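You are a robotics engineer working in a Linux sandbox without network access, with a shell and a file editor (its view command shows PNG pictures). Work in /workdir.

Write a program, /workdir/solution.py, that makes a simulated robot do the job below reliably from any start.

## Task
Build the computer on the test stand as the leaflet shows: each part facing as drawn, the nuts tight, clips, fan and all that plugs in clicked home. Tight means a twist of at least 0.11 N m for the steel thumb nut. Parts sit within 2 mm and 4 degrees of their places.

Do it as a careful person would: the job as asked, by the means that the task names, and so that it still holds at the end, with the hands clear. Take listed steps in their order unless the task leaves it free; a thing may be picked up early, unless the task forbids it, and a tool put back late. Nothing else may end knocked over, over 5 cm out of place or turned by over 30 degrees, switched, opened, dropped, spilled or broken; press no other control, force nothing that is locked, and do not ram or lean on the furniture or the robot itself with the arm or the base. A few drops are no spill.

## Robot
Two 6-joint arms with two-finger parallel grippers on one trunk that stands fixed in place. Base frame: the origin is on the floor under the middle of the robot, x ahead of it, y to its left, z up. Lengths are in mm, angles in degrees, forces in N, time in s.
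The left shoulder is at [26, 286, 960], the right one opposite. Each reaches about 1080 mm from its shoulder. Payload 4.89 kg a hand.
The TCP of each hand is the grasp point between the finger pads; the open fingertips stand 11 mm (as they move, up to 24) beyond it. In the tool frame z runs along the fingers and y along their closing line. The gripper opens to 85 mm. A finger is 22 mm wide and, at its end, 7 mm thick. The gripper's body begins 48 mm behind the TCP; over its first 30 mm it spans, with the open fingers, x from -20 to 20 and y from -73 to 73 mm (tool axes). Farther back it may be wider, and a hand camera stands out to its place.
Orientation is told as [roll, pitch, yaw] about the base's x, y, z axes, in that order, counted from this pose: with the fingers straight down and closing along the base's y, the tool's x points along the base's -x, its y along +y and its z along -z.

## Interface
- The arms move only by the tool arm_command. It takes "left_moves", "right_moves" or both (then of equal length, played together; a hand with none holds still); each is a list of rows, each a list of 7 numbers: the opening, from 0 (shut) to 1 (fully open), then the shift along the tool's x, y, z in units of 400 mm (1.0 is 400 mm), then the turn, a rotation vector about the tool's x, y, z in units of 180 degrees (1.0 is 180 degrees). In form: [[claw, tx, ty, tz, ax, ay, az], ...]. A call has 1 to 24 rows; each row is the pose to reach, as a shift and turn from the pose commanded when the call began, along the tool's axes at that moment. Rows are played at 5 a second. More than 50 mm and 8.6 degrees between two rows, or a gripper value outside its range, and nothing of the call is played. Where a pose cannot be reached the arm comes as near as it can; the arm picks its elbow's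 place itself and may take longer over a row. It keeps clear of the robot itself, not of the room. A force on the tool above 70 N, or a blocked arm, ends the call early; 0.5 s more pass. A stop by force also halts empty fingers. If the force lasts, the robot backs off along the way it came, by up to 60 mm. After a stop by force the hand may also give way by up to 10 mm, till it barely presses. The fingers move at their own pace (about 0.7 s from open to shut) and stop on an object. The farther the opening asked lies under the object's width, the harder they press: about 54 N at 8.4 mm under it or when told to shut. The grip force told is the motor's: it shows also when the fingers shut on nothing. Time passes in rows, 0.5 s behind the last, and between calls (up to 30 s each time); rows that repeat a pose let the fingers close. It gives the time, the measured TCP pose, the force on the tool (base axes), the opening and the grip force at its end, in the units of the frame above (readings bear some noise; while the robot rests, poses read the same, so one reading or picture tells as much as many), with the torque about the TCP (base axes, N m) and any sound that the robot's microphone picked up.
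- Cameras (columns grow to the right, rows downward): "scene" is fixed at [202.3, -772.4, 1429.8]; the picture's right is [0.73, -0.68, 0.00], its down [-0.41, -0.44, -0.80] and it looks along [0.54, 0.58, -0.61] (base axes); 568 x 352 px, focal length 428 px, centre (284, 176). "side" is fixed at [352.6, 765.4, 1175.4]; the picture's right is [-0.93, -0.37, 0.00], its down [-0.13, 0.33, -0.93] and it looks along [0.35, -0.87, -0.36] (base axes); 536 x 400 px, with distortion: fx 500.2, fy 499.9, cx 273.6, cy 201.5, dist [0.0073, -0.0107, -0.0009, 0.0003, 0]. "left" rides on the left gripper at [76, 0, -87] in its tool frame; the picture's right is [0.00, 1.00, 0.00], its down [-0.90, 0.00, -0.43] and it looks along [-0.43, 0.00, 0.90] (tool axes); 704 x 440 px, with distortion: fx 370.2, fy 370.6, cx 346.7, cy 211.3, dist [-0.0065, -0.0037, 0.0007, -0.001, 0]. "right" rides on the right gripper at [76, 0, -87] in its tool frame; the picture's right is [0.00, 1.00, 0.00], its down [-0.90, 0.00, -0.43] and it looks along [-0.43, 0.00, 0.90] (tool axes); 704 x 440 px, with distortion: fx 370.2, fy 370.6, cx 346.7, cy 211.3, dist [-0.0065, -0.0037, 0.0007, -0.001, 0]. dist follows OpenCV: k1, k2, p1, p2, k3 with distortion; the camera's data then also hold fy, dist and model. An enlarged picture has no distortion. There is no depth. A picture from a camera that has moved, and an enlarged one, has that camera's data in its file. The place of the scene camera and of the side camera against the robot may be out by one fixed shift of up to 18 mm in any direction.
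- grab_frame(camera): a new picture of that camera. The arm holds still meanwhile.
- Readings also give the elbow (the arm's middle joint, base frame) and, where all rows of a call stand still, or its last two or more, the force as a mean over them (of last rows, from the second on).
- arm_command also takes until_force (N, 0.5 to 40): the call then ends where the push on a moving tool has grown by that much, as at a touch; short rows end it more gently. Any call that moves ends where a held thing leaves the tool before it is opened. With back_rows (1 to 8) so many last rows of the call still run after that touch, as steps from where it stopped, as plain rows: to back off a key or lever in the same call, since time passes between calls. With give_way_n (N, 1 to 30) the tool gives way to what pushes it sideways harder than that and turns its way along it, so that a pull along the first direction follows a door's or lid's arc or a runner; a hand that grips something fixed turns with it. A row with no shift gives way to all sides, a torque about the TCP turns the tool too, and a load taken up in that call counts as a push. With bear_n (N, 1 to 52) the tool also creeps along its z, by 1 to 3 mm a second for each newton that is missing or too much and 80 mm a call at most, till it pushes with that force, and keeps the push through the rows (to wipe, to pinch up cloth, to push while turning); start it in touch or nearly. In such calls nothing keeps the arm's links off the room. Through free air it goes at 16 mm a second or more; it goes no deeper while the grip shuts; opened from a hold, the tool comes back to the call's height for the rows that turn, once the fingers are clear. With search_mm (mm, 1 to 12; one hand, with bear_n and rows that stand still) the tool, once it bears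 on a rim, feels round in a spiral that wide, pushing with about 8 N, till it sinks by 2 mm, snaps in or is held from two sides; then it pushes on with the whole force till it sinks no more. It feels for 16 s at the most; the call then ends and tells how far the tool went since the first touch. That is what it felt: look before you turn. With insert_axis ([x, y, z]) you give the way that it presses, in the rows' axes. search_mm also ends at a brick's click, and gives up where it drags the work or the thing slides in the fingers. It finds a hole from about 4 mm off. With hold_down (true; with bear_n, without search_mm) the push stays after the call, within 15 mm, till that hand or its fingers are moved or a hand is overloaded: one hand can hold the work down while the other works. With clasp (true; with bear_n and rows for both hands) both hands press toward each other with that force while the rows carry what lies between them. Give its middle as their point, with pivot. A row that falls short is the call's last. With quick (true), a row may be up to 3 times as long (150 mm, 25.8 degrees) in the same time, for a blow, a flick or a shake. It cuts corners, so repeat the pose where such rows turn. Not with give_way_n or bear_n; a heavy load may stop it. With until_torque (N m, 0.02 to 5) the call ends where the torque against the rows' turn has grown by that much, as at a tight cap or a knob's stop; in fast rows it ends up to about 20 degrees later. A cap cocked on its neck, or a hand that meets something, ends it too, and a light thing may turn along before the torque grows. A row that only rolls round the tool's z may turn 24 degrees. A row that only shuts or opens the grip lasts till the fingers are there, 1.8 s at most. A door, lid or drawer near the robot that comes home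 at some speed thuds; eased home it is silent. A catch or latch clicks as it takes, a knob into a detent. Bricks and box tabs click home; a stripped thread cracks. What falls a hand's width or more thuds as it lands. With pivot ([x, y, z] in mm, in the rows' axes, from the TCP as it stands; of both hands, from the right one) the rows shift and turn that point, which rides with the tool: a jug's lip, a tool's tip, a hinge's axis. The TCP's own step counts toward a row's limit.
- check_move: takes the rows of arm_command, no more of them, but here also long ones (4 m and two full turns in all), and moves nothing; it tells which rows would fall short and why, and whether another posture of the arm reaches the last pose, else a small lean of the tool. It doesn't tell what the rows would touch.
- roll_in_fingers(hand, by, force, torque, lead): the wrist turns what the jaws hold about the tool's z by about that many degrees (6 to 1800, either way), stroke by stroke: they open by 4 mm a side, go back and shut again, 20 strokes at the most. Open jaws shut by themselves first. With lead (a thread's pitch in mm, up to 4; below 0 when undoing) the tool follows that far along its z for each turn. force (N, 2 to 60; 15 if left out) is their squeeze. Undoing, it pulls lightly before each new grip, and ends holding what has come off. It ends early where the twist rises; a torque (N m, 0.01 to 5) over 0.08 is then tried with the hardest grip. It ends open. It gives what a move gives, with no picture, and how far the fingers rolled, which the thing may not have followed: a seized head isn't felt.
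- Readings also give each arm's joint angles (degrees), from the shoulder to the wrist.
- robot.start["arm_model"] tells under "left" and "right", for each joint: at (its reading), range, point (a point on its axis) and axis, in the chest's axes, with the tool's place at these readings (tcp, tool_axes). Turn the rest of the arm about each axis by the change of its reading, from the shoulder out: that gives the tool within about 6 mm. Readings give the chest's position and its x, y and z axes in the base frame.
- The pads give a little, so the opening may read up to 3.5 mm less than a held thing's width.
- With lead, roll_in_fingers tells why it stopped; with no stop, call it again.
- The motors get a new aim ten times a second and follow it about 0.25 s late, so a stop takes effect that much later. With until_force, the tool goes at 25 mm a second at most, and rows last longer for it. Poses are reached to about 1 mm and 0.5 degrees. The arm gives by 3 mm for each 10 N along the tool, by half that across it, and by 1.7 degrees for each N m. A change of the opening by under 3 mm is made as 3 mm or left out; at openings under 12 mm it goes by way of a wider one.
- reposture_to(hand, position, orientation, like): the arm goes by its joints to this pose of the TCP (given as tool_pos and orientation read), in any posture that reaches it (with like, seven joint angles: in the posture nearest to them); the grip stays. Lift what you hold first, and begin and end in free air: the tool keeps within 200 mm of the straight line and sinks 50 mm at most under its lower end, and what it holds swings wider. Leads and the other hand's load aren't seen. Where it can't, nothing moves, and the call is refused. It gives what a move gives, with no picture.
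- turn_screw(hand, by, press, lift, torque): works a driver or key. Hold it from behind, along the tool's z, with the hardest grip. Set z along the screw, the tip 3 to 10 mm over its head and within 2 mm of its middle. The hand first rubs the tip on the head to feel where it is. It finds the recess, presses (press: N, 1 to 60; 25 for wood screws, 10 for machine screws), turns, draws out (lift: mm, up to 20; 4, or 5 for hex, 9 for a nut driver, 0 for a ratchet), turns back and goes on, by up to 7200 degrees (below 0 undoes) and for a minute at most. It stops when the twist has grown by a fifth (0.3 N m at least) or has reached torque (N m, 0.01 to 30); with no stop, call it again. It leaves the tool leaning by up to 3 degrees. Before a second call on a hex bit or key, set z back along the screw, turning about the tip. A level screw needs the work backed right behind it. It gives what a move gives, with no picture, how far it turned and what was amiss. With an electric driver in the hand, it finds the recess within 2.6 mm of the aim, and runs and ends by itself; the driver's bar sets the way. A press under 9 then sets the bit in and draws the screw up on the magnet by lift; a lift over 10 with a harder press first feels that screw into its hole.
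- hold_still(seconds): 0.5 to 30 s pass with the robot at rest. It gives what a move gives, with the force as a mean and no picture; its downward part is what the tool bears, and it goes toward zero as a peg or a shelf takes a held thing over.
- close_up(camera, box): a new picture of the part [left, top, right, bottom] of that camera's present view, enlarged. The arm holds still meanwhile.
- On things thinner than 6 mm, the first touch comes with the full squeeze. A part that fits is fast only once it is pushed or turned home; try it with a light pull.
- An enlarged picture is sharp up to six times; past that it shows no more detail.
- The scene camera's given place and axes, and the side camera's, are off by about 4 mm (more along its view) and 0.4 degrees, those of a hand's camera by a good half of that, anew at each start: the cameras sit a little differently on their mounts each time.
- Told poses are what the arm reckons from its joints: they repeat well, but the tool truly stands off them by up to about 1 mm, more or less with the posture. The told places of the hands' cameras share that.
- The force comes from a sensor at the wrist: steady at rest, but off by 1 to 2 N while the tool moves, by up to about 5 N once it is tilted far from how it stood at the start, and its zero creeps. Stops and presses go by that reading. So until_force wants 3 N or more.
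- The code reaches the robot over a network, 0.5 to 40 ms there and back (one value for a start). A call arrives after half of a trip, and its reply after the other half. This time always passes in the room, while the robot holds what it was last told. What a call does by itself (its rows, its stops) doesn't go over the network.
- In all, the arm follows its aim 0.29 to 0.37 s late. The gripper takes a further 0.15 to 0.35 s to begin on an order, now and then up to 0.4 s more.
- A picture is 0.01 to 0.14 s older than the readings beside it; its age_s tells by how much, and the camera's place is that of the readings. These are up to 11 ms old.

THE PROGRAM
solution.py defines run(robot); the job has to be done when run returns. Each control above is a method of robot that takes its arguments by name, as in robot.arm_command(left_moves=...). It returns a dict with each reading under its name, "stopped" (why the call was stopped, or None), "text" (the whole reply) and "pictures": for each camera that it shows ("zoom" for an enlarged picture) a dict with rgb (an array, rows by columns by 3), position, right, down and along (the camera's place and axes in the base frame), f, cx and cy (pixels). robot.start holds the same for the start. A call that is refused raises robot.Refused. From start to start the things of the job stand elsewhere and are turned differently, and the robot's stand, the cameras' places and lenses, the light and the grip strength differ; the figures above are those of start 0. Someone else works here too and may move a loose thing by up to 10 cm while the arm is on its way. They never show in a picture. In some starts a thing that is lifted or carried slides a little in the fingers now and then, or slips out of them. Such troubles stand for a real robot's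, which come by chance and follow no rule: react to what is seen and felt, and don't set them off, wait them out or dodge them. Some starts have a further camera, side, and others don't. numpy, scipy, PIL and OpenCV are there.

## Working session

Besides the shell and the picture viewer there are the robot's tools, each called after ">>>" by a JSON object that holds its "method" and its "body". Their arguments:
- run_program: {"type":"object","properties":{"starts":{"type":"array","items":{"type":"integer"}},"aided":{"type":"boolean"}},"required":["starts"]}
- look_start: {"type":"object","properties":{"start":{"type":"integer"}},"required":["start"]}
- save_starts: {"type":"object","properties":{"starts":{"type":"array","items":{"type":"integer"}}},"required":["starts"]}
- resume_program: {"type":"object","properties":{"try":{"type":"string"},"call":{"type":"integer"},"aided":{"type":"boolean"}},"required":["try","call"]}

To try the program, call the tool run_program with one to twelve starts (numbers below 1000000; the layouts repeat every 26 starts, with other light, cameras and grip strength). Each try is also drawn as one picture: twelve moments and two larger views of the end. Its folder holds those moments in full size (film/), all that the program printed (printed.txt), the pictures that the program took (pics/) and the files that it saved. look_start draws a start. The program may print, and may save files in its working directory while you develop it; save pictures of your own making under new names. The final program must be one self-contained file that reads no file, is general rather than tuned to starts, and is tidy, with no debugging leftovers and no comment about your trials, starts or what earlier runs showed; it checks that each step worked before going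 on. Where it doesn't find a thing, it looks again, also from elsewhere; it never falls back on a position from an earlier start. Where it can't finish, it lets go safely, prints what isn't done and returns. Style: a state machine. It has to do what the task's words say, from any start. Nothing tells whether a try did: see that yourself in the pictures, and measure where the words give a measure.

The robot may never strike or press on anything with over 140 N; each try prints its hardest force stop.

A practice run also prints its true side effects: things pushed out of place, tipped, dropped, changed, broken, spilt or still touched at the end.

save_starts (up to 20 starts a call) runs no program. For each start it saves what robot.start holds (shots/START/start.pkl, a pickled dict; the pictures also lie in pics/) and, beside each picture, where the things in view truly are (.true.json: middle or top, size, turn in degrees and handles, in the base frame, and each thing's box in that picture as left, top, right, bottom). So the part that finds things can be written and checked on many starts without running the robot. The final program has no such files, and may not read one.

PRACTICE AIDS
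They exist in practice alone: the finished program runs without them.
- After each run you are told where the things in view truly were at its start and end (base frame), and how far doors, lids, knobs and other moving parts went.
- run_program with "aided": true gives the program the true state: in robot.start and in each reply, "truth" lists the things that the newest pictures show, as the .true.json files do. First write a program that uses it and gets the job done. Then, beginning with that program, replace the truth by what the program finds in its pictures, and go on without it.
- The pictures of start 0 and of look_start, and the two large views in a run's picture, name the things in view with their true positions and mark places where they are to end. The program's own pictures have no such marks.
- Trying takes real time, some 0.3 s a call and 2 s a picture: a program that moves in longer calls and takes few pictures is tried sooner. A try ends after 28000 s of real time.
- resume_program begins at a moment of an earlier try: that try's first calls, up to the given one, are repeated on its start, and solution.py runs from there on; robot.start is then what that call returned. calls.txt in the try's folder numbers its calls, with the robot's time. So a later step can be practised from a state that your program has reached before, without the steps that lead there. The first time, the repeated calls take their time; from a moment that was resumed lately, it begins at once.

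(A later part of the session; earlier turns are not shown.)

```bash
cd /workdir; sed -n 58,112p src/i_scene.py; cat src/n_crew.py; cat src/k_travel.py
```

```text
    def level(self):
        return self.stand.pose[2, 3]

    def local(self, points):
        return apply(inverse(self.stand.pose), points)

    def of_kind(self, kind):
        return [thing for thing in self.things if thing.kind is kind]

    def missing(self, kind, score=0.0):
        """How many of a kind are not known with at least that score."""
        return kind.count - sum(thing.score >= score for thing in self.of_kind(kind))

    def near(self, point, gap, but=None):
        """The things, not in a hand, that may come within a gap of a point."""
        return [thing for thing in self.things
                if thing is not but and not thing.held and length(thing.centre - point) < gap + thing.kind.shape.radius]

    def obstacles(self, but=()):
        return Boxes.joined([Boxes.at(KEEP_OUT, self.stand.pose)] + [t.boxes() for t in self.things if t not in but and not t.held])

    def occluders(self, kind, placed, but=None):
        return [thing.body for thing in self.near(apply(placed, kind.shape.centre), kind.shape.radius + 15, but)]

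    def plausible(self, kind, placed, but=None):
        """Whether a pose is on the bench or on something, and sunk neither into it nor into another thing."""
        centre = apply(placed, kind.shape.centre)
        lowest = apply(placed, kind.shape.vertices)[:, 2].min() - self.level
        if not (self.on_bench(centre) and -5 < lowest < 85):
            return False
        near = self.near(centre, kind.shape.radius + 10, but)
        boxes = Boxes.at(kind.shape.hull, placed, 0)
        if lowest > 23 and all(thing is self.leaflet or boxes.gaps(thing.boxes(), 9)[0] >= 9 for thing in near):
            return False
        on_leaflet = apply(inverse(self.leaflet.pose), centre)
        if abs(on_leaflet[0]) < 205 and on_leaflet[2] < 1:
            return False
        points = apply(placed, kind.shape.inside) + 2.5 * EZ * bool(kind.grips)
        rivals = [thing for thing in near if kind in FIXTURES or thing.kind not in FIXTURES + [PEDESTAL]]
        return all(thing.kind.shape.holds(apply(inverse(thing.pose), points)).mean() < 0.15 for thing in rivals)

    def loose_in(self, boxes, but=None):
        """The loose things that reach into boxes, the highest first."""
        return sorted((thing for thing in self.things if thing.movable and thing is not but and thing.boxes().gaps(boxes, 1)[0] < 0),
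                      key=lambda thing: -thing.centre[2])

    def lying_on(self, thing):
        """The loose thing that would be lifted along with this one, if any."""
        def overlap(lifted, still):
            return -Boxes.at(lifted.kind.shape.hull, shifted(lifted.pose, EZ * vec(4, 9, 16)[:, None]), 0).gaps(still.boxes(), 1)[0]

        near = [other for other in self.near(thing.centre, thing.kind.shape.radius, thing) if other.movable]
        return next((other for other in near if overlap(thing, other) > max(1.5, overlap(other, thing) + 0.5)), None)

    def free_spots(self, thing, up, shoulders):


# ----------------------------------------------------------------------------
# Both arms in the scene: getting about and looking.
# ----------------------------------------------------------------------------

# Changes to a wished view's tilt, azimuth and range, the smallest first.
WISH_CHANGES = sorted(itertools.product((0, 14, -14, 27, 40), (0, 20, -20, 40, -40, 65, -65, 95, -95), (0, 70, 160, 300)),
                      key=lambda change: abs(change[0]) / 14 + abs(change[1]) / 30 + change[2] / 70)
SURVEY_PLACES = [(x, y) for k, x in enumerate(range(-450, 451, 150)) for y in (-175, -5, 165)[::1 - 2 * (k % 2)]
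                 if y < 100 or abs(x) > 160]
SIGHT_RADIUS = 125.0
VIEW_GAP, VIEW_HEIGHT = 18.0, 48.0


def look_for_stand(arms, swings):
    """Draw both arms back and find the stand from high above.  Gives its rough pose, or None."""
    def swing(arm, angle):
        arm.arrive(arm.kinematics.forward(postures_between(arm.kinematics, arm.posture, home_posture(angle))), FULL_OPENING)

    views = []
    for arm in arms:
        swing(arm, HOME_SWING)
    for arm in arms:
        own = []
        for angle in swings:
            swing(arm, angle)
            own.append(arm.look())
        swing(arm, HOME_SWING)
        arm.gain[:] = 1.25 * bench_gain(own)
        views += own
    return find_stand(views)


class Lookout:
    """Moves the arms through free air, one at a time, and finds things with their cameras."""

    def __init__(self, arms, scene):
        self.arms, self.scene, self.planner = arms, scene, Planner(scene, arms)
        self.other = self.planner.other

    def nearest_arm(self, point):
        return min(self.arms, key=lambda arm: length(arm.kinematics.base - point) + 1e4 * bool(arm.grasp))

    def _in_the_way(self, arm):
        other = self.other(arm)
        return Boxes.joined([self.scene.obstacles(), other.boxes(other.posture, other.opening, other.grasp)])

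    def _fly(self, arm, goal, opening):
        rows = find_route(arm, goal, arm.opening if opening is None else opening, self._in_the_way(arm), self.scene.level)
        if rows:
            later = arm.asked if opening is None else opening
            arm.arrive(rows, np.where(np.arange(len(rows)) < len(rows) // 2, min(arm.asked, later), later))
        return bool(rows)

    def park(self, arm):
        """Send an empty hand home."""
        home = arm.kinematics.forward(home_posture())
        if not arm.grasp and distance(arm.aim, home)[0] > 20:
            self._fly(arm, home, FULL_OPENING)

    def travel(self, arm, goal, opening=None):
        """Bring a hand to a pose, with the other arm out of its way."""
        self.park(self.other(arm))
        if not self._fly(arm, goal, opening):
            raise Trouble(f"there is no clear way for the {arm.name} arm")

    def observe(self, arm, point, half, wish, targets=None, but=None):
        """A picture of a point from as near a wished (tilt, azimuth, range) as reach and a clear sight allow, or None."""
        other = self.other(arm)
        self.park(other)
        eyes = [eye_at(point, *vec(*wish) + change) for change in WISH_CHANGES if wish[0] + change[0] < 72]
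        screens = Boxes.joined([other.boxes(other.posture, other.opening)]
                               + [thing.boxes() for thing in self.scene.things if thing is not but and not thing.held])
        obstacles = Boxes.joined([self._in_the_way(arm), Boxes.at([(*BENCH_AREA, (0, VIEW_HEIGHT - VIEW_GAP))], self.scene.stand.pose)])

        @functools.cache
        def hidden(k):
            return np.mean(sight_lines(eyes[k], [point] if targets is None else targets).gaps(screens, 1) < 0)

        def roomy_viewpoints():
            for least, most in ((-1, 0.15), (0.15, 0.6), (0.6, 1)):
                for k, eye in enumerate(eyes):
                    tools = viewpoints(arm, eye, point)[:8] if least < hidden(k) <= most else []
                    if len(tools):
                        yield from tools[arm.boxes(arm.kinematics.solve(tools), FULL_OPENING).gaps(obstacles, VIEW_GAP) >= VIEW_GAP][:2]

        for tool in itertools.islice(roomy_viewpoints(), 10):
            if self._fly(arm, tool, FULL_OPENING):
                return arm.look(point, half)
        return None

    def calibrate_cameras(self):
        """Find each camera's mount and colour balance, and with them the exact poses of stand and leaflet."""
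        stand, found = self.scene.stand, []
        for arm in self.arms:
            self.park(self.other(arm))
            pad_views = []
            for opening in (70, 25):
                arm.set_opening(opening)
                pad_views.append(arm.look(apply(arm.pose, 5 * EZ), max(22, 0.42 * opening)))
            middle = stand.pose[:3, 3] + 10 * EZ
            toward = heading(arm.kinematics.base - middle)
            views = [self.observe(arm, middle, None, (32, toward + turn, 300), but=stand) for turn in (-65, 0, 65)]
            views = [view for view in views if view]
            if not views:
                raise Trouble(f"the {arm.name} camera cannot get a view of the stand")
            arm.gain[:] = bench_gain(views, stand.pose)
            for view in views:
                view.gain = arm.gain
            rough = fit_shape(STAND.shape, stand.pose, views, 30, finest=4)
            found.append((calibrate(arm, pad_views, views, rough, (8, 5, 3, 2, 1.2, 0.8)), views))
        ranges = [np.mean([length(view.position - middle) for view in views]) for _, views in found]
        mean = blend(found[0][0], found[1][0], ranges[0] ** 4 / (ranges[0] ** 4 + ranges[1] ** 4))
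        stand.pose = pose(mean[:3, 3], rot(EZ, heading(mean[:3, 0])))
        self.scene.fit_leaflet(found[0][1] + found[1][1])

    def sweep(self, places, tilt, turn, range_mm):
        """Pictures of places, from a side that is turned from the robot's, as sights for Scene.discover."""
        sights = []
        for place in sorted(places, key=lambda place: self.nearest_arm(place).name):
            arm = self.nearest_arm(place)
            view = self.observe(arm, place, None, (tilt, heading(arm.kinematics.base - place) + turn, range_mm), [place + 45 * EZ])
            if view:
                sights.append((view, place, SIGHT_RADIUS * range_mm / 255))
        return sights

    def survey(self, tilt, turn, shift):
        """Sights of the whole bench."""
        return self.sweep(apply(self.scene.stand.pose, [(x + shift, y, 6) for x, y in SURVEY_PLACES]), tilt, turn, 255)

    def close_views(self, thing):
        """Two enlarged pictures of a thing; a lying clip is seen from one of its ends."""
        arm, shape = self.nearest_arm(thing.centre), thing.kind.shape
        toward = arm.kinematics.base - thing.centre
        tilt, azimuth, apart = 28, heading(toward), 55
        if thing.kind is CLIP and abs(thing.pose[2, 2]) < 0.7:
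            tilt, azimuth, apart = 45, heading(thing.pose[:3, 2] * np.sign(thing.pose[:3, 2] @ toward)), 28
        corners = apply(thing.pose, shape.corners)
        targets = 0.8 * corners[np.argsort(corners[:, 2])[4:]] + 0.2 * thing.centre + 3 * EZ
        views = [self.observe(arm, thing.centre, shape.radius + 30, (tilt, azimuth + turn, 190 + 0.6 * shape.radius), targets, thing)
                 for turn in (-apart, apart)]
        return [view for view in views if view]

    def locate(self, thing, least):
        """Find a loose thing exactly, and those of its near neighbours that show well.  Tells whether it is there."""
        views = self.close_views(thing)
        if not views or not self.scene.relocate(thing, views, least):
            return False
        for other in self.scene.near(thing.centre, thing.kind.shape.radius + 15, thing):
            beside = other.loose and not other.exact and other.boxes().gaps(thing.boxes(), 22)[0] < 22
            if beside and len(best_views(views, other.centre)) > 1:
                self.scene.relocate(other, views, 0.6)
        return True

    def register(self, view, base, point, held=()):
        """Correct a view's place by the stand or the board as it shows round a point.  Gives the correction."""
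        radius = 75 if base.kind is BOARD else 200
        others = list(held) + [thing.body for thing in self.scene.near(point, radius, base) if thing.kind.grips]
        seen = fit_shape(base.kind.shape, base.pose, [view], 3, (base.pose, stiffness(1.5, 0.4)), others, (point, radius))
        correction = base.pose @ inverse(seen)
        view.camera, view.blockers = correction @ view.camera, [(shape, correction @ placed) for shape, placed in view.blockers]
        return correction


# ----------------------------------------------------------------------------
# Travel through free air.
# ----------------------------------------------------------------------------

TRAVEL_GAP = 12.0
CRUISE_HEIGHT = 62.0
HOME_SWING = -20.0

# Routes to try: the height over the cruise's, how far the hand backs off at either end, and whether it goes by its home.
ROUTES = ([(height, (0, 0), False) for height in (0, 18, 36, 60, 100)]
          + [(height, retreats, False) for height in (18, 100) for retreats in ((0, 70), (70, 0), (70, 70), (150, 0), (0, 150))]
          + [(height, retreats, by_home) for by_home in (False, True) for height in (160, 250, 60) for retreats in ((0, 0), (70, 70))])


def home_posture(swing=HOME_SWING):
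    """Drawn back and high, with the camera on the bench; swing turns the arm inward."""
    return vec(swing, -20, 100, 92, 90, 0)


def postures_between(kinematics, start, goal, step=40.0):
    """Postures from start (left out) to goal, so close together that each is one row."""
    count = max(1, math.ceil(np.abs(goal - start).max() / 12))
    while True:
        postures = np.linspace(start, goal, count + 1)
        tools = kinematics.forward(postures)
        shifts, turns = distance(tools[:-1], tools[1:])
        excess = max(shifts.max() / step, turns.max() / 8)
        if excess <= 1:
            return postures[1:]
        count = math.ceil(count * excess)


def climb(arm, tool, retreat, height):
    """Postures from a tool pose back along the fingers, then upward and as near the shoulder as reach demands; or None."""
    back = unit((arm.kinematics.base - tool[:3, 3]) * (1, 1, 0))
    first = backed(tool, np.linspace(0, retreat, math.ceil(retreat / 25) + 1)[:, None])
    height = max(height - (first[-1, 2, 3] - tool[2, 3]), 0)
    shares = np.linspace(0, 1, math.ceil(height / 25) + 1)[1:, None]
    for pull in (0, 0.2, 0.5, 1.0):
        postures = arm.kinematics.solve(np.concatenate([first, shifted(first[-1], height * (shares * EZ + shares ** 2 * pull * back))]))
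        if np.all(arm.kinematics.margin(postures[1:]) > 1):
            return postures
    return None


def find_route(arm, goal, opening, obstacles, level):
    """The lowest clear route to a tool pose, as rows of tool poses, or None.

    But for short hops the hand first rises over all that may lie unseen on the bench.
    """
    kinematics, tools = arm.kinematics, np.array([arm.aim, goal])
    ends = kinematics.solve(tools)
    if np.isnan(ends).any() or kinematics.margin(ends[1]) < 1:
        return None
    boxes = arm.boxes(ends, opening, arm.grasp)
    end_gaps = boxes.gaps(obstacles, TRAVEL_GAP)
    if end_gaps[1] < 0.3:
        return None
    lowest = np.array([(boxes.centres - boxes.extents)[boxes.tags == k, 2].min() for k in (0, 1)]) - level
    shift, turn = distance(*tools)
    home = home_posture(ends[:, 0].mean()) + vec(0, 12, 0, 0, 0, ends[:, 5].mean())
    tried = set()
    for cruise, retreats, by_home in [(-np.inf, (0, 0), False)] * int(shift < 70 and turn < 20) + ROUTES:
        heights = np.maximum(CRUISE_HEIGHT + cruise - lowest, 0)
        if (*heights, retreats, by_home) in tried:
            continue
        tried.add((*heights, retreats, by_home))
        up, down = (climb(arm, *end) for end in zip(tools, retreats, heights))
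        if up is None or down is None:
            continue
        stops = [up[-1]] + [home] * by_home + [down[-1]]
        across = [postures_between(kinematics, a, b) for a, b in zip(stops, stops[1:])]
        path = np.vstack([up, up[-1:], *across, down[::-1]])
        fine = np.vstack([path, (path[1:] + path[:-1]) / 2])
        rows = kinematics.forward(fine)
        needed = np.min([gap - 1 + 0.2 * np.maximum(distance(rows, tool)[0] - 50, 0) for gap, tool in zip(end_gaps, tools)], axis=0)
        shifts, turns = distance(rows[:len(path) - 1], rows[1:len(path)])
        if shifts.max() < 49 and turns.max() < 8.5 and np.all(
                arm.boxes(fine, opening, arm.grasp).gaps(obstacles, TRAVEL_GAP) >= np.minimum(needed, TRAVEL_GAP)):
            return list(rows[1:len(path)])
    return None


def sight_lines(eye, points):
    """Thin boxes from an eye to just short of each point, tagged by point."""
    spans = np.asarray(points) - eye
    halves = np.column_stack([np.full((len(spans), 2), 0.5), length(spans) / 2 - 3])
    return Boxes(eye + unit(spans) * halves[:, 2:], frame_zy(spans, vec(0.6, 0.8, 0)), halves, np.arange(len(spans)))


def eye_at(point, tilt, azimuth, range_mm):
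    return point + range_mm * (EZ * math.cos(math.radians(tilt)) + direction(azimuth) * math.sin(math.radians(tilt)))


def viewpoints(arm, eye, point):
    """Tool poses with the camera at an eye and a point just above its fingers in the picture, the handiest first."""
    cameras = pose(eye, frame_zy(point - eye, direction(np.arange(0, 360, 15)) + 1e-3 * EZ) @ rot(EX, -7))
    tools = cameras @ inverse(arm.mount)
    postures = arm.kinematics.solve(tools)
    costs = (0.3 * np.abs(postures - arm.posture).max(1) + np.abs(postures[:, 4] - 90) + 0.2 * np.abs(postures[:, 5])
             + angle_between(tools[:, :3, 2], -EZ))
    usable = np.flatnonzero(arm.kinematics.margin(postures) >= JOINT_MARGIN)
    return tools[usable[np.argsort(costs[usable])]]
```

```bash
cd /workdir; cat src/o_hands.py; cat tools/ck.py; cat tools/sum.sh; cat cfg.py
```

```text
# ----------------------------------------------------------------------------
# Handling: picking up, laying down, passing over, fitting, pressing and tightening.
# ----------------------------------------------------------------------------

TOUCH, DRAG, WIGGLE = 4.0, 7.0, 1.3
THREAD_START = 4.3
THREAD_TURN = 2150.0
NUT_OPENING = NUT_WIDTH + 5
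SNUG, TIGHT = 0.12, 0.2
FIRM_PUSHES, ROCKING_PUSHES, HARD_PUSHES = (22, 30, 37, 43, 48), (45, 51), (54, 58, 62)
FINGERTIP_PUSHES = (15, 27, 38, 47, 54, 60, 65)


class Push:
    """A hand that bears down on a point of a part, on its way to a goal."""

    def __init__(self, arm, goal, point):
        self.arm, self.goal, self.point = arm, goal, point
        self.snaps, self.centre = arm.snaps, vec(0, 0, 0)

    @property
    def clicked(self):
        return self.arm.snaps > self.snaps

    @property
    def height(self):
        return self.arm.pose[2, 3] - self.goal[2, 3]

    def _aim(self, force):
        offset = self.centre + self.height * EZ
        return self.arm.bearing(shifted(self.goal, offset), self.point + offset, -force * EZ)

    def _hold(self, aims):
        if self.arm.play(aims) and not self.clicked:
            raise Trouble("the push was stopped")

    def bear(self, forces, low, wiggle=0.0):
        """Push with growing forces, each for as long as the part sinks, till a click or till it is low enough."""
        ring = wiggle * direction(np.arange(0, 360, 45))
        for force in forces:
            before = np.inf
            while low < self.height < before - 1.2 and not self.clicked:
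                before, aim = self.height, self._aim(force)
                self._hold([aim, *shifted(aim, ring[:8 * bool(wiggle)]), aim, aim])

    def rock(self, forces, axis, low):
        """Push with growing forces while tipping the part to and fro about an axis, till a click or till it is low enough."""
        for force, angle in itertools.product(forces, (3, -3, 0)):
            if self.height > low and not self.clicked:
                self._hold([turned(self._aim(force), axis, angle, self.point + 5 * EZ)] * 3)

    def seek(self, headings):
        """Slide the part outward along headings, under a light push, till it sinks.  Tells whether it is in a hole."""
        start, held = self.height, 0
        for angle in headings:
            aim = self._aim(7)
            self.arm.follow([aim] * 2)
            self.arm.play(shifted(aim, direction(angle) * vec(1, 2, 3, 4, 4)[:, None]), until_force=8)
            place = (self.arm.pose[:3, 3] - self.goal[:3, 3]) * (1, 1, 0)
            if self.height < start - 0.9 or self.clicked:
                self.centre = place
                return True
            held += length(place - self.centre) < 1.6
            if held == 4:
                return True
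        return False

    def ease(self):
        self.arm.follow([self._aim(0.5)] * 2)


class Twist:
    """A hand that turns a nut on its stud.  The arm gives to the nut in each grip, which shows better where the stud is."""

    def __init__(self, arm, tool, centre):
        self.arm, self.tool, self.centre, self.seen = arm, tool, centre, centre
        self.step = 22.5 if angle_between(tool[:3, 2], -EZ) < 0.1 else 7.5

    def _arc(self, start, end, step):
        angles = np.linspace(start, end, math.ceil(abs(end - start) / step) + 1)
        return [turned(self.tool, EZ, -angle, self.centre) for angle in angles]

    def _follow_the_nut(self):
        closing = self.arm.pose[:3, 1] * (1, 1, 0)
        offset = self.centre + 0.7 * closing * ((self.arm.pose[:3, 3] - self.centre) @ closing) - self.seen
        centre = self.seen + offset * min(1.0, 1.5 / max(length(offset), 0.1))
        self.tool, self.centre = shifted(self.tool, centre - self.centre), centre

    def stroke(self, angle, firmly):
        """Go back, grip and turn.  Tells whether the nut withstood; one that does may also push light fingers aside."""
        arm = self.arm
        back = [arm.aim] + self._arc((heading(self.tool[:3, 1]) - heading(arm.aim[:3, 1]) + 45) % 360 - 45, 0, self.step)
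        arm.follow(back + [self.tool] * 3, [NUT_OPENING] * (len(back) + 1) + [0 if firmly else NUT_WIDTH - 3.5] * 2)
        if not arm.grips(NUT_WIDTH - 1):
            raise Trouble("the nut is not on its stud")
        self._follow_the_nut()
        if max(distance(arm.pose, arm.aim)) > 2:
            arm.aim = arm.pose
        arc = self._arc(0, angle, 3 if firmly else self.step)
        stop = arm.play(arc, until_torque=TIGHT if firmly else SNUG) or ""
        pushed_aside = "left the tool" in stop or min(distance(arm.pose, np.array(arc))[0]) > 2.5
        if not pushed_aside:
            self._follow_the_nut()
        return "torque" in stop or (pushed_aside and not firmly)


class Crew(Lookout):
    """Handles the parts.  Each skill checks its outcome and raises Trouble where that is wrong."""

    @property
    def holder(self):
        return next((arm for arm in self.arms if arm.grasp), None)

    def widest(self, tool, grasp, margins=(14, 10, 7)):
        """The widest useful opening for which there is room round a grasp and on the way to it."""
        tools = backed(tool, vec(0, 8, 18, 30)[:, None])
        obstacles = Boxes.joined([self.scene.obstacles([grasp.thing]), Boxes.at(grasp.thing.kind.shape.hull, tool @ grasp.hold)])
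        openings = np.minimum(grasp.width + vec(*margins), FULL_OPENING)
        roomy = (opening for opening in openings if Boxes.at(finger_spans(opening), tools, 0).gaps(obstacles, 1)[0] > 0.8
                 and Boxes.at(body_spans(opening), tools, 0).gaps(self.scene.obstacles([grasp.thing]), 3)[0] > 2)
        return next(roomy, min(grasp.width + 4.5, FULL_OPENING))

    def _close_in(self, arm, tool, grasp, deeper=0.0):
        """Feel the way from before a thing to its grasp, or a little deeper, and shut the fingers; they draw back if that fails."""
        opening = arm.asked
        arm.settle(backed(tool, APPROACH - 10))
        short = 0.0
        if arm.feel(shifted(tool, -deeper * EZ), 6):
            short = (tool[:3, 3] - arm.pose[:3, 3]) @ tool[:3, 2]
            arm.follow([backed(arm.pose, 0.8)] * 2)
        if short < 2.5:
            arm.set_opening(0)
            if arm.grips(grasp.width, grasp.exact):
                return
        arm.let_go(opening)
        raise Trouble("the fingers met something on their way" if short >= 2.5 else "the fingers did not shut on the part as planned")

    def pick(self, way):
        arm, grasp, thing = way.arm, way.grasp, way.grasp.thing
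        kind, placed = thing.kind, way.tool @ grasp.hold
        trust, deeper = 0.7 ** len(thing.failed_grasps), min(1.3 * len(thing.failed_grasps), 2.6)
        thing.failed_grasps.append(way.tool)
        self.travel(arm, backed(way.tool, APPROACH), self.widest(way.tool, grasp))
        views, others = [arm.look(thing.centre, kind.shape.radius + 14)], self.scene.occluders(kind, placed, thing)
        placed = fit_shape(kind.shape, placed, views, 2.5, (placed, stiffness(0.8, 0.8)), others)
        in_sight = edge_quality(kind.shape, placed, views, others)[1] > 25
        if in_sight and judge(kind, placed, views, others) < 0.45 * trust * min(thing.score, 0.8):
            raise Trouble(f"the {kind.name} is no longer where it was")
        self._close_in(arm, placed @ inverse(grasp.hold), grasp, deeper)
        arm.grasp, thing.held, thing.pose = grasp, True, placed
        arm.draw_back(EZ, LIFT)
        if not arm.grips(grasp.width, grasp.exact):
            raise Trouble(f"the {kind.name} did not come along")
        thing.failed_grasps.pop()

    def nudge(self, way, thing):
        """Set shut fingertips down behind a thing or on it, and move it over what it lies on."""
        arm, ahead = way.arm, unit(way.shift)
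        thing.failed_grasps.append(way.tool)
        self.travel(arm, backed(way.tool, 25), 0)
        arm.settle(backed(way.tool, 22))
        if arm.feel(backed(way.tool, -6 if way.on_top else -0.5), TOUCH, 3):
            tips = apply(arm.pose, fingertip_reach(0) * EZ)
            arm.follow([arm.bearing(arm.pose, tips, -DRAG * EZ) if way.on_top else shifted(arm.pose, EZ)] * 2)
        start = arm.pose[:3, 3]
        arm.feel(shifted(arm.aim, way.shift), 12 + DRAG * way.on_top)
        thing.pose, thing.exact = shifted(thing.pose, max((arm.pose[:3, 3] - start) @ ahead - 4, 0) * ahead), False
        arm.draw_back(EZ if way.on_top else -ahead, 4)
        arm.draw_back(-arm.aim[:3, 2], 25)

    def still_holds(self, arm):
        """Whether a hand has its thing; the opening tells, but for thin things, which have to be seen."""
        grasp, kind = arm.grasp, arm.grasp.thing.kind
        if arm.opening > 1.5 or grasp.width > 5:
            return arm.opening > 1.5
        views = [arm.look(apply(arm.held_pose, kind.shape.centre), kind.shape.radius + 10)]
        return self._fit_held(arm.pose, grasp, views, ())[0] > POSSIBLE

    def put_down(self, way):
        arm, thing = way.arm, way.grasp.thing
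        self.travel(arm, shifted(way.tool, 18 * EZ))
        if arm.feel(shifted(way.tool, -8 * EZ), TOUCH):
            arm.follow([shifted(arm.pose, 0.7 * EZ)] * 2)
        thing.failed_grasps = []
        arm.let_go(self.widest(arm.pose, way.grasp))

    def lay_off(self, arm):
        """Get rid of a held thing: on a free spot, or else gently on whatever is under it."""
        try:
            way = self.planner.way_down(arm, arm.grasp, arm.grasp.thing.pose)
            if way:
                self.put_down(way)
        finally:
            if arm.grasp:
                arm.feel(shifted(arm.aim, (self.scene.level - arm.aim[2, 3]) * EZ), TOUCH)
                arm.let_go(min(arm.opening + 12, FULL_OPENING))

    @staticmethod
    def _fit_held(tool, grasp, views, others):
        """Fit a held thing to views, nearby first and then as if it had slid.  Gives (score, pose)."""
        kind, start = grasp.thing.kind, tool @ grasp.hold
        results = []
        for reach, shift, turn in ((3, (1.5, 0.5, 1.5), (1.5, 3, 1.5)), (10, (6, 0.7, 6), (3, 12, 3))):
            placed = fit_shape(kind.shape, start, views, reach, (start, stiffness(shift, turn, tool)), others, budget=350)
            results.append((judge(kind, placed, views, others) * (0.93 if results else 1), placed))
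            if results[0][0] > 0.7:
                break
        return max(results, key=lambda result: result[0])

    def pass_over(self, way):
        """Bring a held thing to a meeting place, where the other hand takes it."""
        taker, giver, thing = way.arm, self.other(way.arm), way.grasp.thing
        shape, giving = thing.kind.shape, giver.grasp
        self.travel(giver, way.tool @ way.grasp.hold @ inverse(giving.hold))
        self.travel(taker, backed(way.tool, APPROACH + 10), self.widest(way.tool, way.grasp))
        views = [arm.look(apply(giver.held_pose, shape.centre), shape.radius + 14) for arm in (taker, giver)]
        views[0].blockers += giver.hand()
        score, placed = self._fit_held(giver.pose, giving, views, ())
        if score < POSSIBLE:
            raise Trouble(f"the {thing.kind.name} is not in the hand as it should be")
        shift, turn = distance(placed, giver.held_pose)
        giving.hold = inverse(giver.pose) @ placed
        if shift > 5 or turn > 7:
            raise Trouble(f"the {thing.kind.name} has slid in the fingers")
        placed = fit_shape(shape, placed, views[:1], 2, (placed, stiffness(0.8, 0.5)))
        self._close_in(taker, placed @ inverse(way.grasp.hold), way.grasp)
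        giver.grasp, taker.grasp = None, way.grasp
        giver.let_go(self.widest(giver.pose, giving))
        if not taker.grips(way.grasp.width):
            raise Trouble(f"the {thing.kind.name} was lost between the hands")

    def _measure(self, arm, base, seat):
        """See a held part over its seat with both cameras and correct its hold.  Gives the seat as this arm reckons it."""
        grasp, kind, watcher = arm.grasp, arm.grasp.thing.kind, self.other(arm)
        point = (seat[:3, 3] + apply(arm.held_pose, kind.shape.centre)) / 2
        half = max(48, 0.9 * kind.shape.radius)
        views = [arm.look(point, half)]
        held = [(kind.shape, arm.held_pose)]
        targets = np.vstack([apply(arm.held_pose, kind.shape.corners[::2] * 0.8), seat[:3, 3] + kind.entry * EZ])
        own_side, near_side = heading(views[0].position - point), heading(watcher.kinematics.base - point)
        sides = sorted((own_side + 90, own_side - 90), key=lambda side: abs(wrap(side - near_side)))
        for side in [near_side - 40, near_side + 40] if kind is BOARD else [near_side + np.clip(wrap(sides[0] - near_side), -50, 50)]:
            view = self.observe(watcher, point, half, (52, side, 200 + kind.shape.radius), targets)
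            if view:
                view.blockers += arm.hand()
                views.append(view)
        self.park(watcher)
        corrections = [self.register(view, base, seat[:3, 3], held) for view in views]
        tool, others = corrections[0] @ arm.pose, self.scene.occluders(kind, arm.held_pose)
        score, placed = self._fit_held(tool, grasp, views, others)
        if score < POSSIBLE:
            raise Trouble(f"the {kind.name} is not in the hand as it should be")
        rivals = [(judge(kind, rival, views, others), rival) for rival in look_alikes(kind, placed)]
        placed = max([(1.2 * score, placed)] + rivals, key=lambda result: result[0])[1]
        grasp.hold = inverse(tool) @ placed
        return inverse(corrections[0]) @ seat

    def insert(self, way, base):
        """Bring a held part into its seat and let it go.  Tells whether it clicked."""
        arm, grasp, kind = way.arm, way.grasp, way.grasp.thing.kind
        self.travel(arm, shifted(way.tool, (kind.entry + HOVER + 6) * EZ))
        expected, seat = grasp.hold, way.tool @ grasp.hold
        seat = self._measure(arm, base, seat)
        shift, turn = distance(expected, grasp.hold)
        if turn > 12 or ((shift > 2.5 or turn > 4) and not self.planner.way_in(arm, grasp, seat)):
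            raise Trouble(f"the {kind.name} has slid in the fingers")
        if kind.turns == ROUND:
            seat = pose(seat[:3, 3], rot_between(arm.held_pose[:3, 2], seat[:3, 2]) @ arm.held_pose[:3, :3])
        goal = shifted(seat, THREAD_START * (kind is NUT) * EZ) @ inverse(grasp.hold)
        arm.settle(shifted(seat @ inverse(grasp.hold), (kind.entry + 3) * EZ))
        push, low = Push(arm, goal, seat[:3, 3]), -3 if kind.clicks else 0.7
        arm.feel(shifted(goal, -4 * EZ), TOUCH, 3)
        push.bear((9, 14), low, WIGGLE)
        slack = 1.2 * (kind.clicks or kind is PROCESSOR)
        found = push.clicked or push.height < 1.4 + slack
        if not found and push.seek(heading(seat[:3, 0]) + vec(0, 180, 90, 270, 45, 225, 135, 315)):
            push.bear((9, 14, 20, 26) if kind is MEMORY else (9, 14), max(low, 5.0 * (kind is MEMORY)), WIGGLE)
            found = push.height < (6.7 if kind is MEMORY else 5.8 if kind.clicks else 2.2 + slack)
        if kind.clicks and (found or push.height < 5.4):
            low = max(push.height - 8, low)
            push.bear(FIRM_PUSHES, low)
            push.rock(ROCKING_PUSHES * (kind is MEMORY), seat[:3, 0], low)
            push.bear(HARD_PUSHES, low)
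        if kind is NUT and found:
            push.bear((9,), -THREAD_START / 2)
        push.ease()
        if kind is NUT and push.height < -THREAD_START / 2:
            grasp.hold, grasp.thing.pose = (spun(NUT, placed, rot(EY, 180)) for placed in (grasp.hold, arm.held_pose))
            raise Trouble("the nut slides over the thread, so it is upside down")
        if not (found or push.clicked):
            raise Trouble(f"the {kind.name} stands {push.height:.1f} mm over its seat")
        arm.let_go(self.widest(arm.pose, grasp, (10, 7)))
        return push.clicked

    def seat_error(self, thing, base, arm=None):
        """How a part stands off its seat: (sideways, height, turn); seen from where an arm is, or else from two sides."""
        kind, seat = thing.kind, thing.pose
        views = [arm.look(thing.centre, max(48, 0.9 * kind.shape.radius))] if arm else self.close_views(thing)
        for view in views:
            self.register(view, base, seat[:3, 3])
        others = self.scene.occluders(kind, seat, thing)
        prior = seat, stiffness((0.5, 0.5, 3) if arm else 3, (2, 2, 1.5) if arm else 5)
        placed = fit_shape(kind.shape, seat, views, 5, prior, others)
        return kind.offset(placed, seat) if judge(kind, placed, views, others) >= 0.3 else (np.inf, np.inf, np.inf)

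    def _come_over(self, arm, tool, opening, thing, base):
        """Bring a hand over a fitted part.  Gives what has to be done to poses there for this arm's reckoning."""
        self.travel(arm, shifted(tool, 14 * EZ), opening)
        return inverse(self.register(arm.look(thing.centre, 55), base, thing.pose[:3, 3]))

    def press(self, thing, base):
        """Press a part home with shut fingertips.  Tells whether it clicked."""
        way = self.planner.way_to_press(thing)
        if not way:
            raise Trouble(f"no fingertip gets at the {thing.kind.name}")
        arm = way.arm
        correction = self._come_over(arm, way.tool, 0, thing, base)
        goal = correction @ way.tool
        arm.settle(shifted(goal, 11 * EZ))
        push = Push(arm, goal, apply(correction @ thing.pose, EZ * thing.kind.shape.high[2]))
        if arm.feel(shifted(goal, -5 * EZ), TOUCH, 3):
            push.centre = (arm.pose[:3, 3] - goal[:3, 3]) * (1, 1, 0)
            push.bear(FINGERTIP_PUSHES if thing.kind.clicks else (10,), -3)
            push.ease()
        arm.draw_back(EZ, 20)
        return push.clicked

    @staticmethod
    def _straddle(arm, tool):
        """Feel the open fingers down beside a nut, if need be a little to either side.  Gives that shift."""
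        for shift in np.outer((0, 1.5, -1.5), tool[:3, 1]):
            arm.settle(shifted(tool, shift + 14 * EZ))
            if not arm.feel(shifted(tool, shift), 6) or arm.pose[2, 3] < tool[2, 3] + 2.5:
                return shift
        raise Trouble("the fingers met something beside the nut")

    def tighten(self, nut, base):
        """Turn a nut down its stud, stroke by stroke, until it withstands a firm twist.  Gives the way that did it."""
        cost, tool, stroke, arm = min(((*self.planner.strokes(arm, nut), arm) for arm in self.arms), key=lambda arc: arc[0])
        if not np.isfinite(cost):
            raise Trouble("no hand can turn the nut")
        centre = apply(self._come_over(arm, tool, NUT_OPENING, nut, base), nut.pose[:3, 3])
        tool = shifted(tool, centre - nut.pose[:3, 3])
        try:
            shift = self._straddle(arm, tool)
            twist = Twist(arm, shifted(tool, shift), centre + shift)
            total = withstood = 0
            while withstood < 3:
                firmly = withstood > 0 or total > 1.25 * THREAD_TURN
                angle = min(stroke, 60) if firmly else stroke
                withstood = withstood + 1 if twist.stroke(angle, firmly) else 0
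                total += angle
                if total > 2.5 * THREAD_TURN:
                    raise Trouble("the nut does not get tight")
            return Way(cost, arm, tool, None)
        finally:
            arm.aim = arm.pose
            arm.let_go(NUT_OPENING)
"""loads the current sources + wrap; ck(run,call) gives the job at the last checkpoint <= call with a replaying robot"""
import glob,re,sys,os,pickle
W='/workdir/'
for f in sorted(glob.glob(W+'src/*.py'))+[W+'exp/wrap.py']: exec(compile(open(f).read(),f,'exec'))
sys.path.insert(0,W+'tools')
from mont import mont
print=builtins.print
def rundir(run): return W+'runs/'+run if '_' in str(run) else sorted(glob.glob(W+f'runs/*_start{run}'))[-1]
class Replay:
    class Refused(Exception): pass
    def __init__(s,d,n):
        s.R=[]
        for name in sorted(glob.glob(d+'/replies*.pkl')):
            f=open(name,'rb')
            try:
                while 1:
                    r=pickle.load(f)
                    if r[0]>n or (r[0]<0 and s.R): s.R.append(r)
            except (EOFError,pickle.UnpicklingError): pass
        if os.path.exists(d+'/start.pkl'): s.start=pickle.load(open(d+'/start.pkl','rb'))
    def __getattr__(s,name):
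        def call(**k):
            if not s.R or s.R[0][1]!=name: L('replay ends at',name); raise Halt()
            n,_,r=s.R.pop(0)
            if n<0: raise s.Refused(r)
            D.n=n; D.truth=r.get('truth',D.truth); D.t=r.get('t',D.t)
            return dict(r,pictures={c:dict(p,rgb=cv2.imdecode(p['rgb'],1)) for c,p in r['pictures'].items()})
        return call
def ck(run,call=10**6,name=''):
    d=rundir(run); D.out='/tmp'; F=[f for f in sorted(glob.glob(d+f'/ck/*{name}.pkl')) if int(os.path.basename(f)[:4])<=call]
    if not F:
        D.job=Job(Replay(d,0)); D.n=0; return D.job,State.CALIBRATE
    F=sorted(F,key=os.path.getmtime); n=int(os.path.basename(F[-1])[:4]); job,name,D.n=loader(F[-1],Replay(d,n)); D.job=job
    return job,State[name.upper()]
def replay(run,call,until,name=''):
    job,st=ck(run,call,name); D.stop_call=until
    try: job.run(st)
    except Halt: pass
    return job
if sys.argv[0].endswith('ck.py'): replay(sys.argv[1],int(sys.argv[2]),int(sys.argv[3]))
#!/bin/bash
# sum.sh RUN : troubles of each try
for d in runs/$1_start*; do echo "== $d $(grep -c fitted $d/log.txt) fitted"; grep -E ">>|STOP|REFUSED|Error|TXT" $d/log.txt | grep -v -E "fitted|heard: .*snap|stops so far|seek .*STOPPED" | cut -c1-${2:-110} | awk '{k=$0; sub(/^\[[0-9]+\] /,"",k); if(k==p){n++}else{if(n)print "   x" n+1; print; n=0}; p=k} END{if(n)print "   x" n+1}'; done
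stop_step=99
```

```bash
cd /workdir; ls runs | tail -20; ls runs/054_start94 | head -20; cat runs/054_start94/printed.txt | head -60; grep -n "STEPS" -A16 src/g_kinds.py | sed -n 1,40p
```

```text
050_start83
050_start85
051_start66
052_start81
053_start81
054_start86
054_start87
054_start88
054_start89
054_start90
054_start91
054_start92
054_start93
054_start94
054_start95
055_start86
055_start92
055_start93
055_start94
055_start95
calls.txt
film
film.png
pics
printed.txt
solution.py
mainboard fitted
thumb nut fitted
tighten: the nut is not on its stud
check: the thumb nut is not in its seat
pick: the fingers did not shut on the part as planned
insert: the thumb nut has slid in the fingers
insert: the thumb nut stands 2.3 mm over its seat
insert: the thumb nut has slid in the fingers
thumb nut fitted
thumb nut fitted
pick: the fingers did not shut on the part as planned
pick: the fingers did not shut on the part as planned
locate: no hand gets at the thumb nut
pick: the fingers did not shut on the part as planned
pick: the fingers did not shut on the part as planned
locate: no hand gets at the thumb nut
locate: no hand gets at the thumb nut
locate: no hand gets at the thumb nut
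locate: no hand gets at the thumb nut
not done: thumb nut, processor, storage stick, cooler, cooler clip, cooler clip, fan, memory module, memory module, power module, network card, graphics card, diagnostic card, beeper, coin cell
9:SIDE_STEPS = np.array([-34.0, -26, -19, -13, -8, -5, -2.5, 0, 2.5, 5, 8, 13, 19, 26, 34])
10-
11-
12-class Grasps:
13-    """Tool poses in a part's frame, each with the width held, a cost and the number of its group of likes.
14-
15-    Exact grasps lay the pads flat on two faces, so that the part keeps its pose as they shut.
16-    """
17-
18-    def __init__(self, tools, widths, costs, groups, exact=True):
19-        self.tools, self.widths, self.costs, self.groups, self.exact = tools, widths, costs, groups, exact
20-
21-    @staticmethod
22-    def single(tool, width):
23-        return Grasps(tool[None], vec(width), vec(0), np.zeros(1, int))
24-
25-    @staticmethod
--
108:            for side in SIDE_STEPS:
109-                under = np.abs(across - side) < 9.5
110-                if not under.any():
111-                    continue
112-                tips = along[under].min() + BITES
113-                touch = under & (along < tips[:, None] - 0.3)
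114-                share = touch / touch.sum(1, keepdims=True)
115-                contacts = share @ points
116-                spread = np.sqrt(np.maximum(share @ length(points) ** 2 - length(contacts) ** 2, 0.1))
117-                lever = length((contacts - shape.centre) * (1 - closing))
118-                costs = (self.cost + 12 / BITES + 10 / spread + ((share @ across - side) / 5) ** 2
119-                         + lever / (8 if heavy else 25) + 0.1 * np.maximum(tips - along[under].max() - 7, 0))
120-                for k in np.flatnonzero((costs < 14) & (tips < along[under].max() + 12)):
121-                    place = middle + axes @ (side, 0, tips[k] - fingertip_reach(self.width))
122-                    yield pose(place, axes), costs[k], (angle, round(side / 9))
123-
124-    def room(self, shape, tools):
--
241:STEPS = [(kind, pose((*place, height))) for kind, places, height in (
242-    (BOARD, [(0, 0)], 18 + BOARD_THICKNESS), (NUT, BOARD_HOLES, 0.0), (PROCESSOR, [PROCESSOR_AT], 3.9), (STICK, [STICK_AT], 1.8),
243-    (COOLER, [PROCESSOR_AT], 8.95), (CLIP, STUDS_AT, 15.05), (FAN, [PROCESSOR_AT], 41.0), (MEMORY, MEMORY_AT, 0.6),
244-    (POWER, [POWER_AT], 0.6), (NETWORK, [NETWORK_AT], 0.6), (GRAPHICS, [GRAPHICS_AT], 0.6), (DIAGNOSTIC, [DIAGNOSTIC_AT], 0.6),
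```

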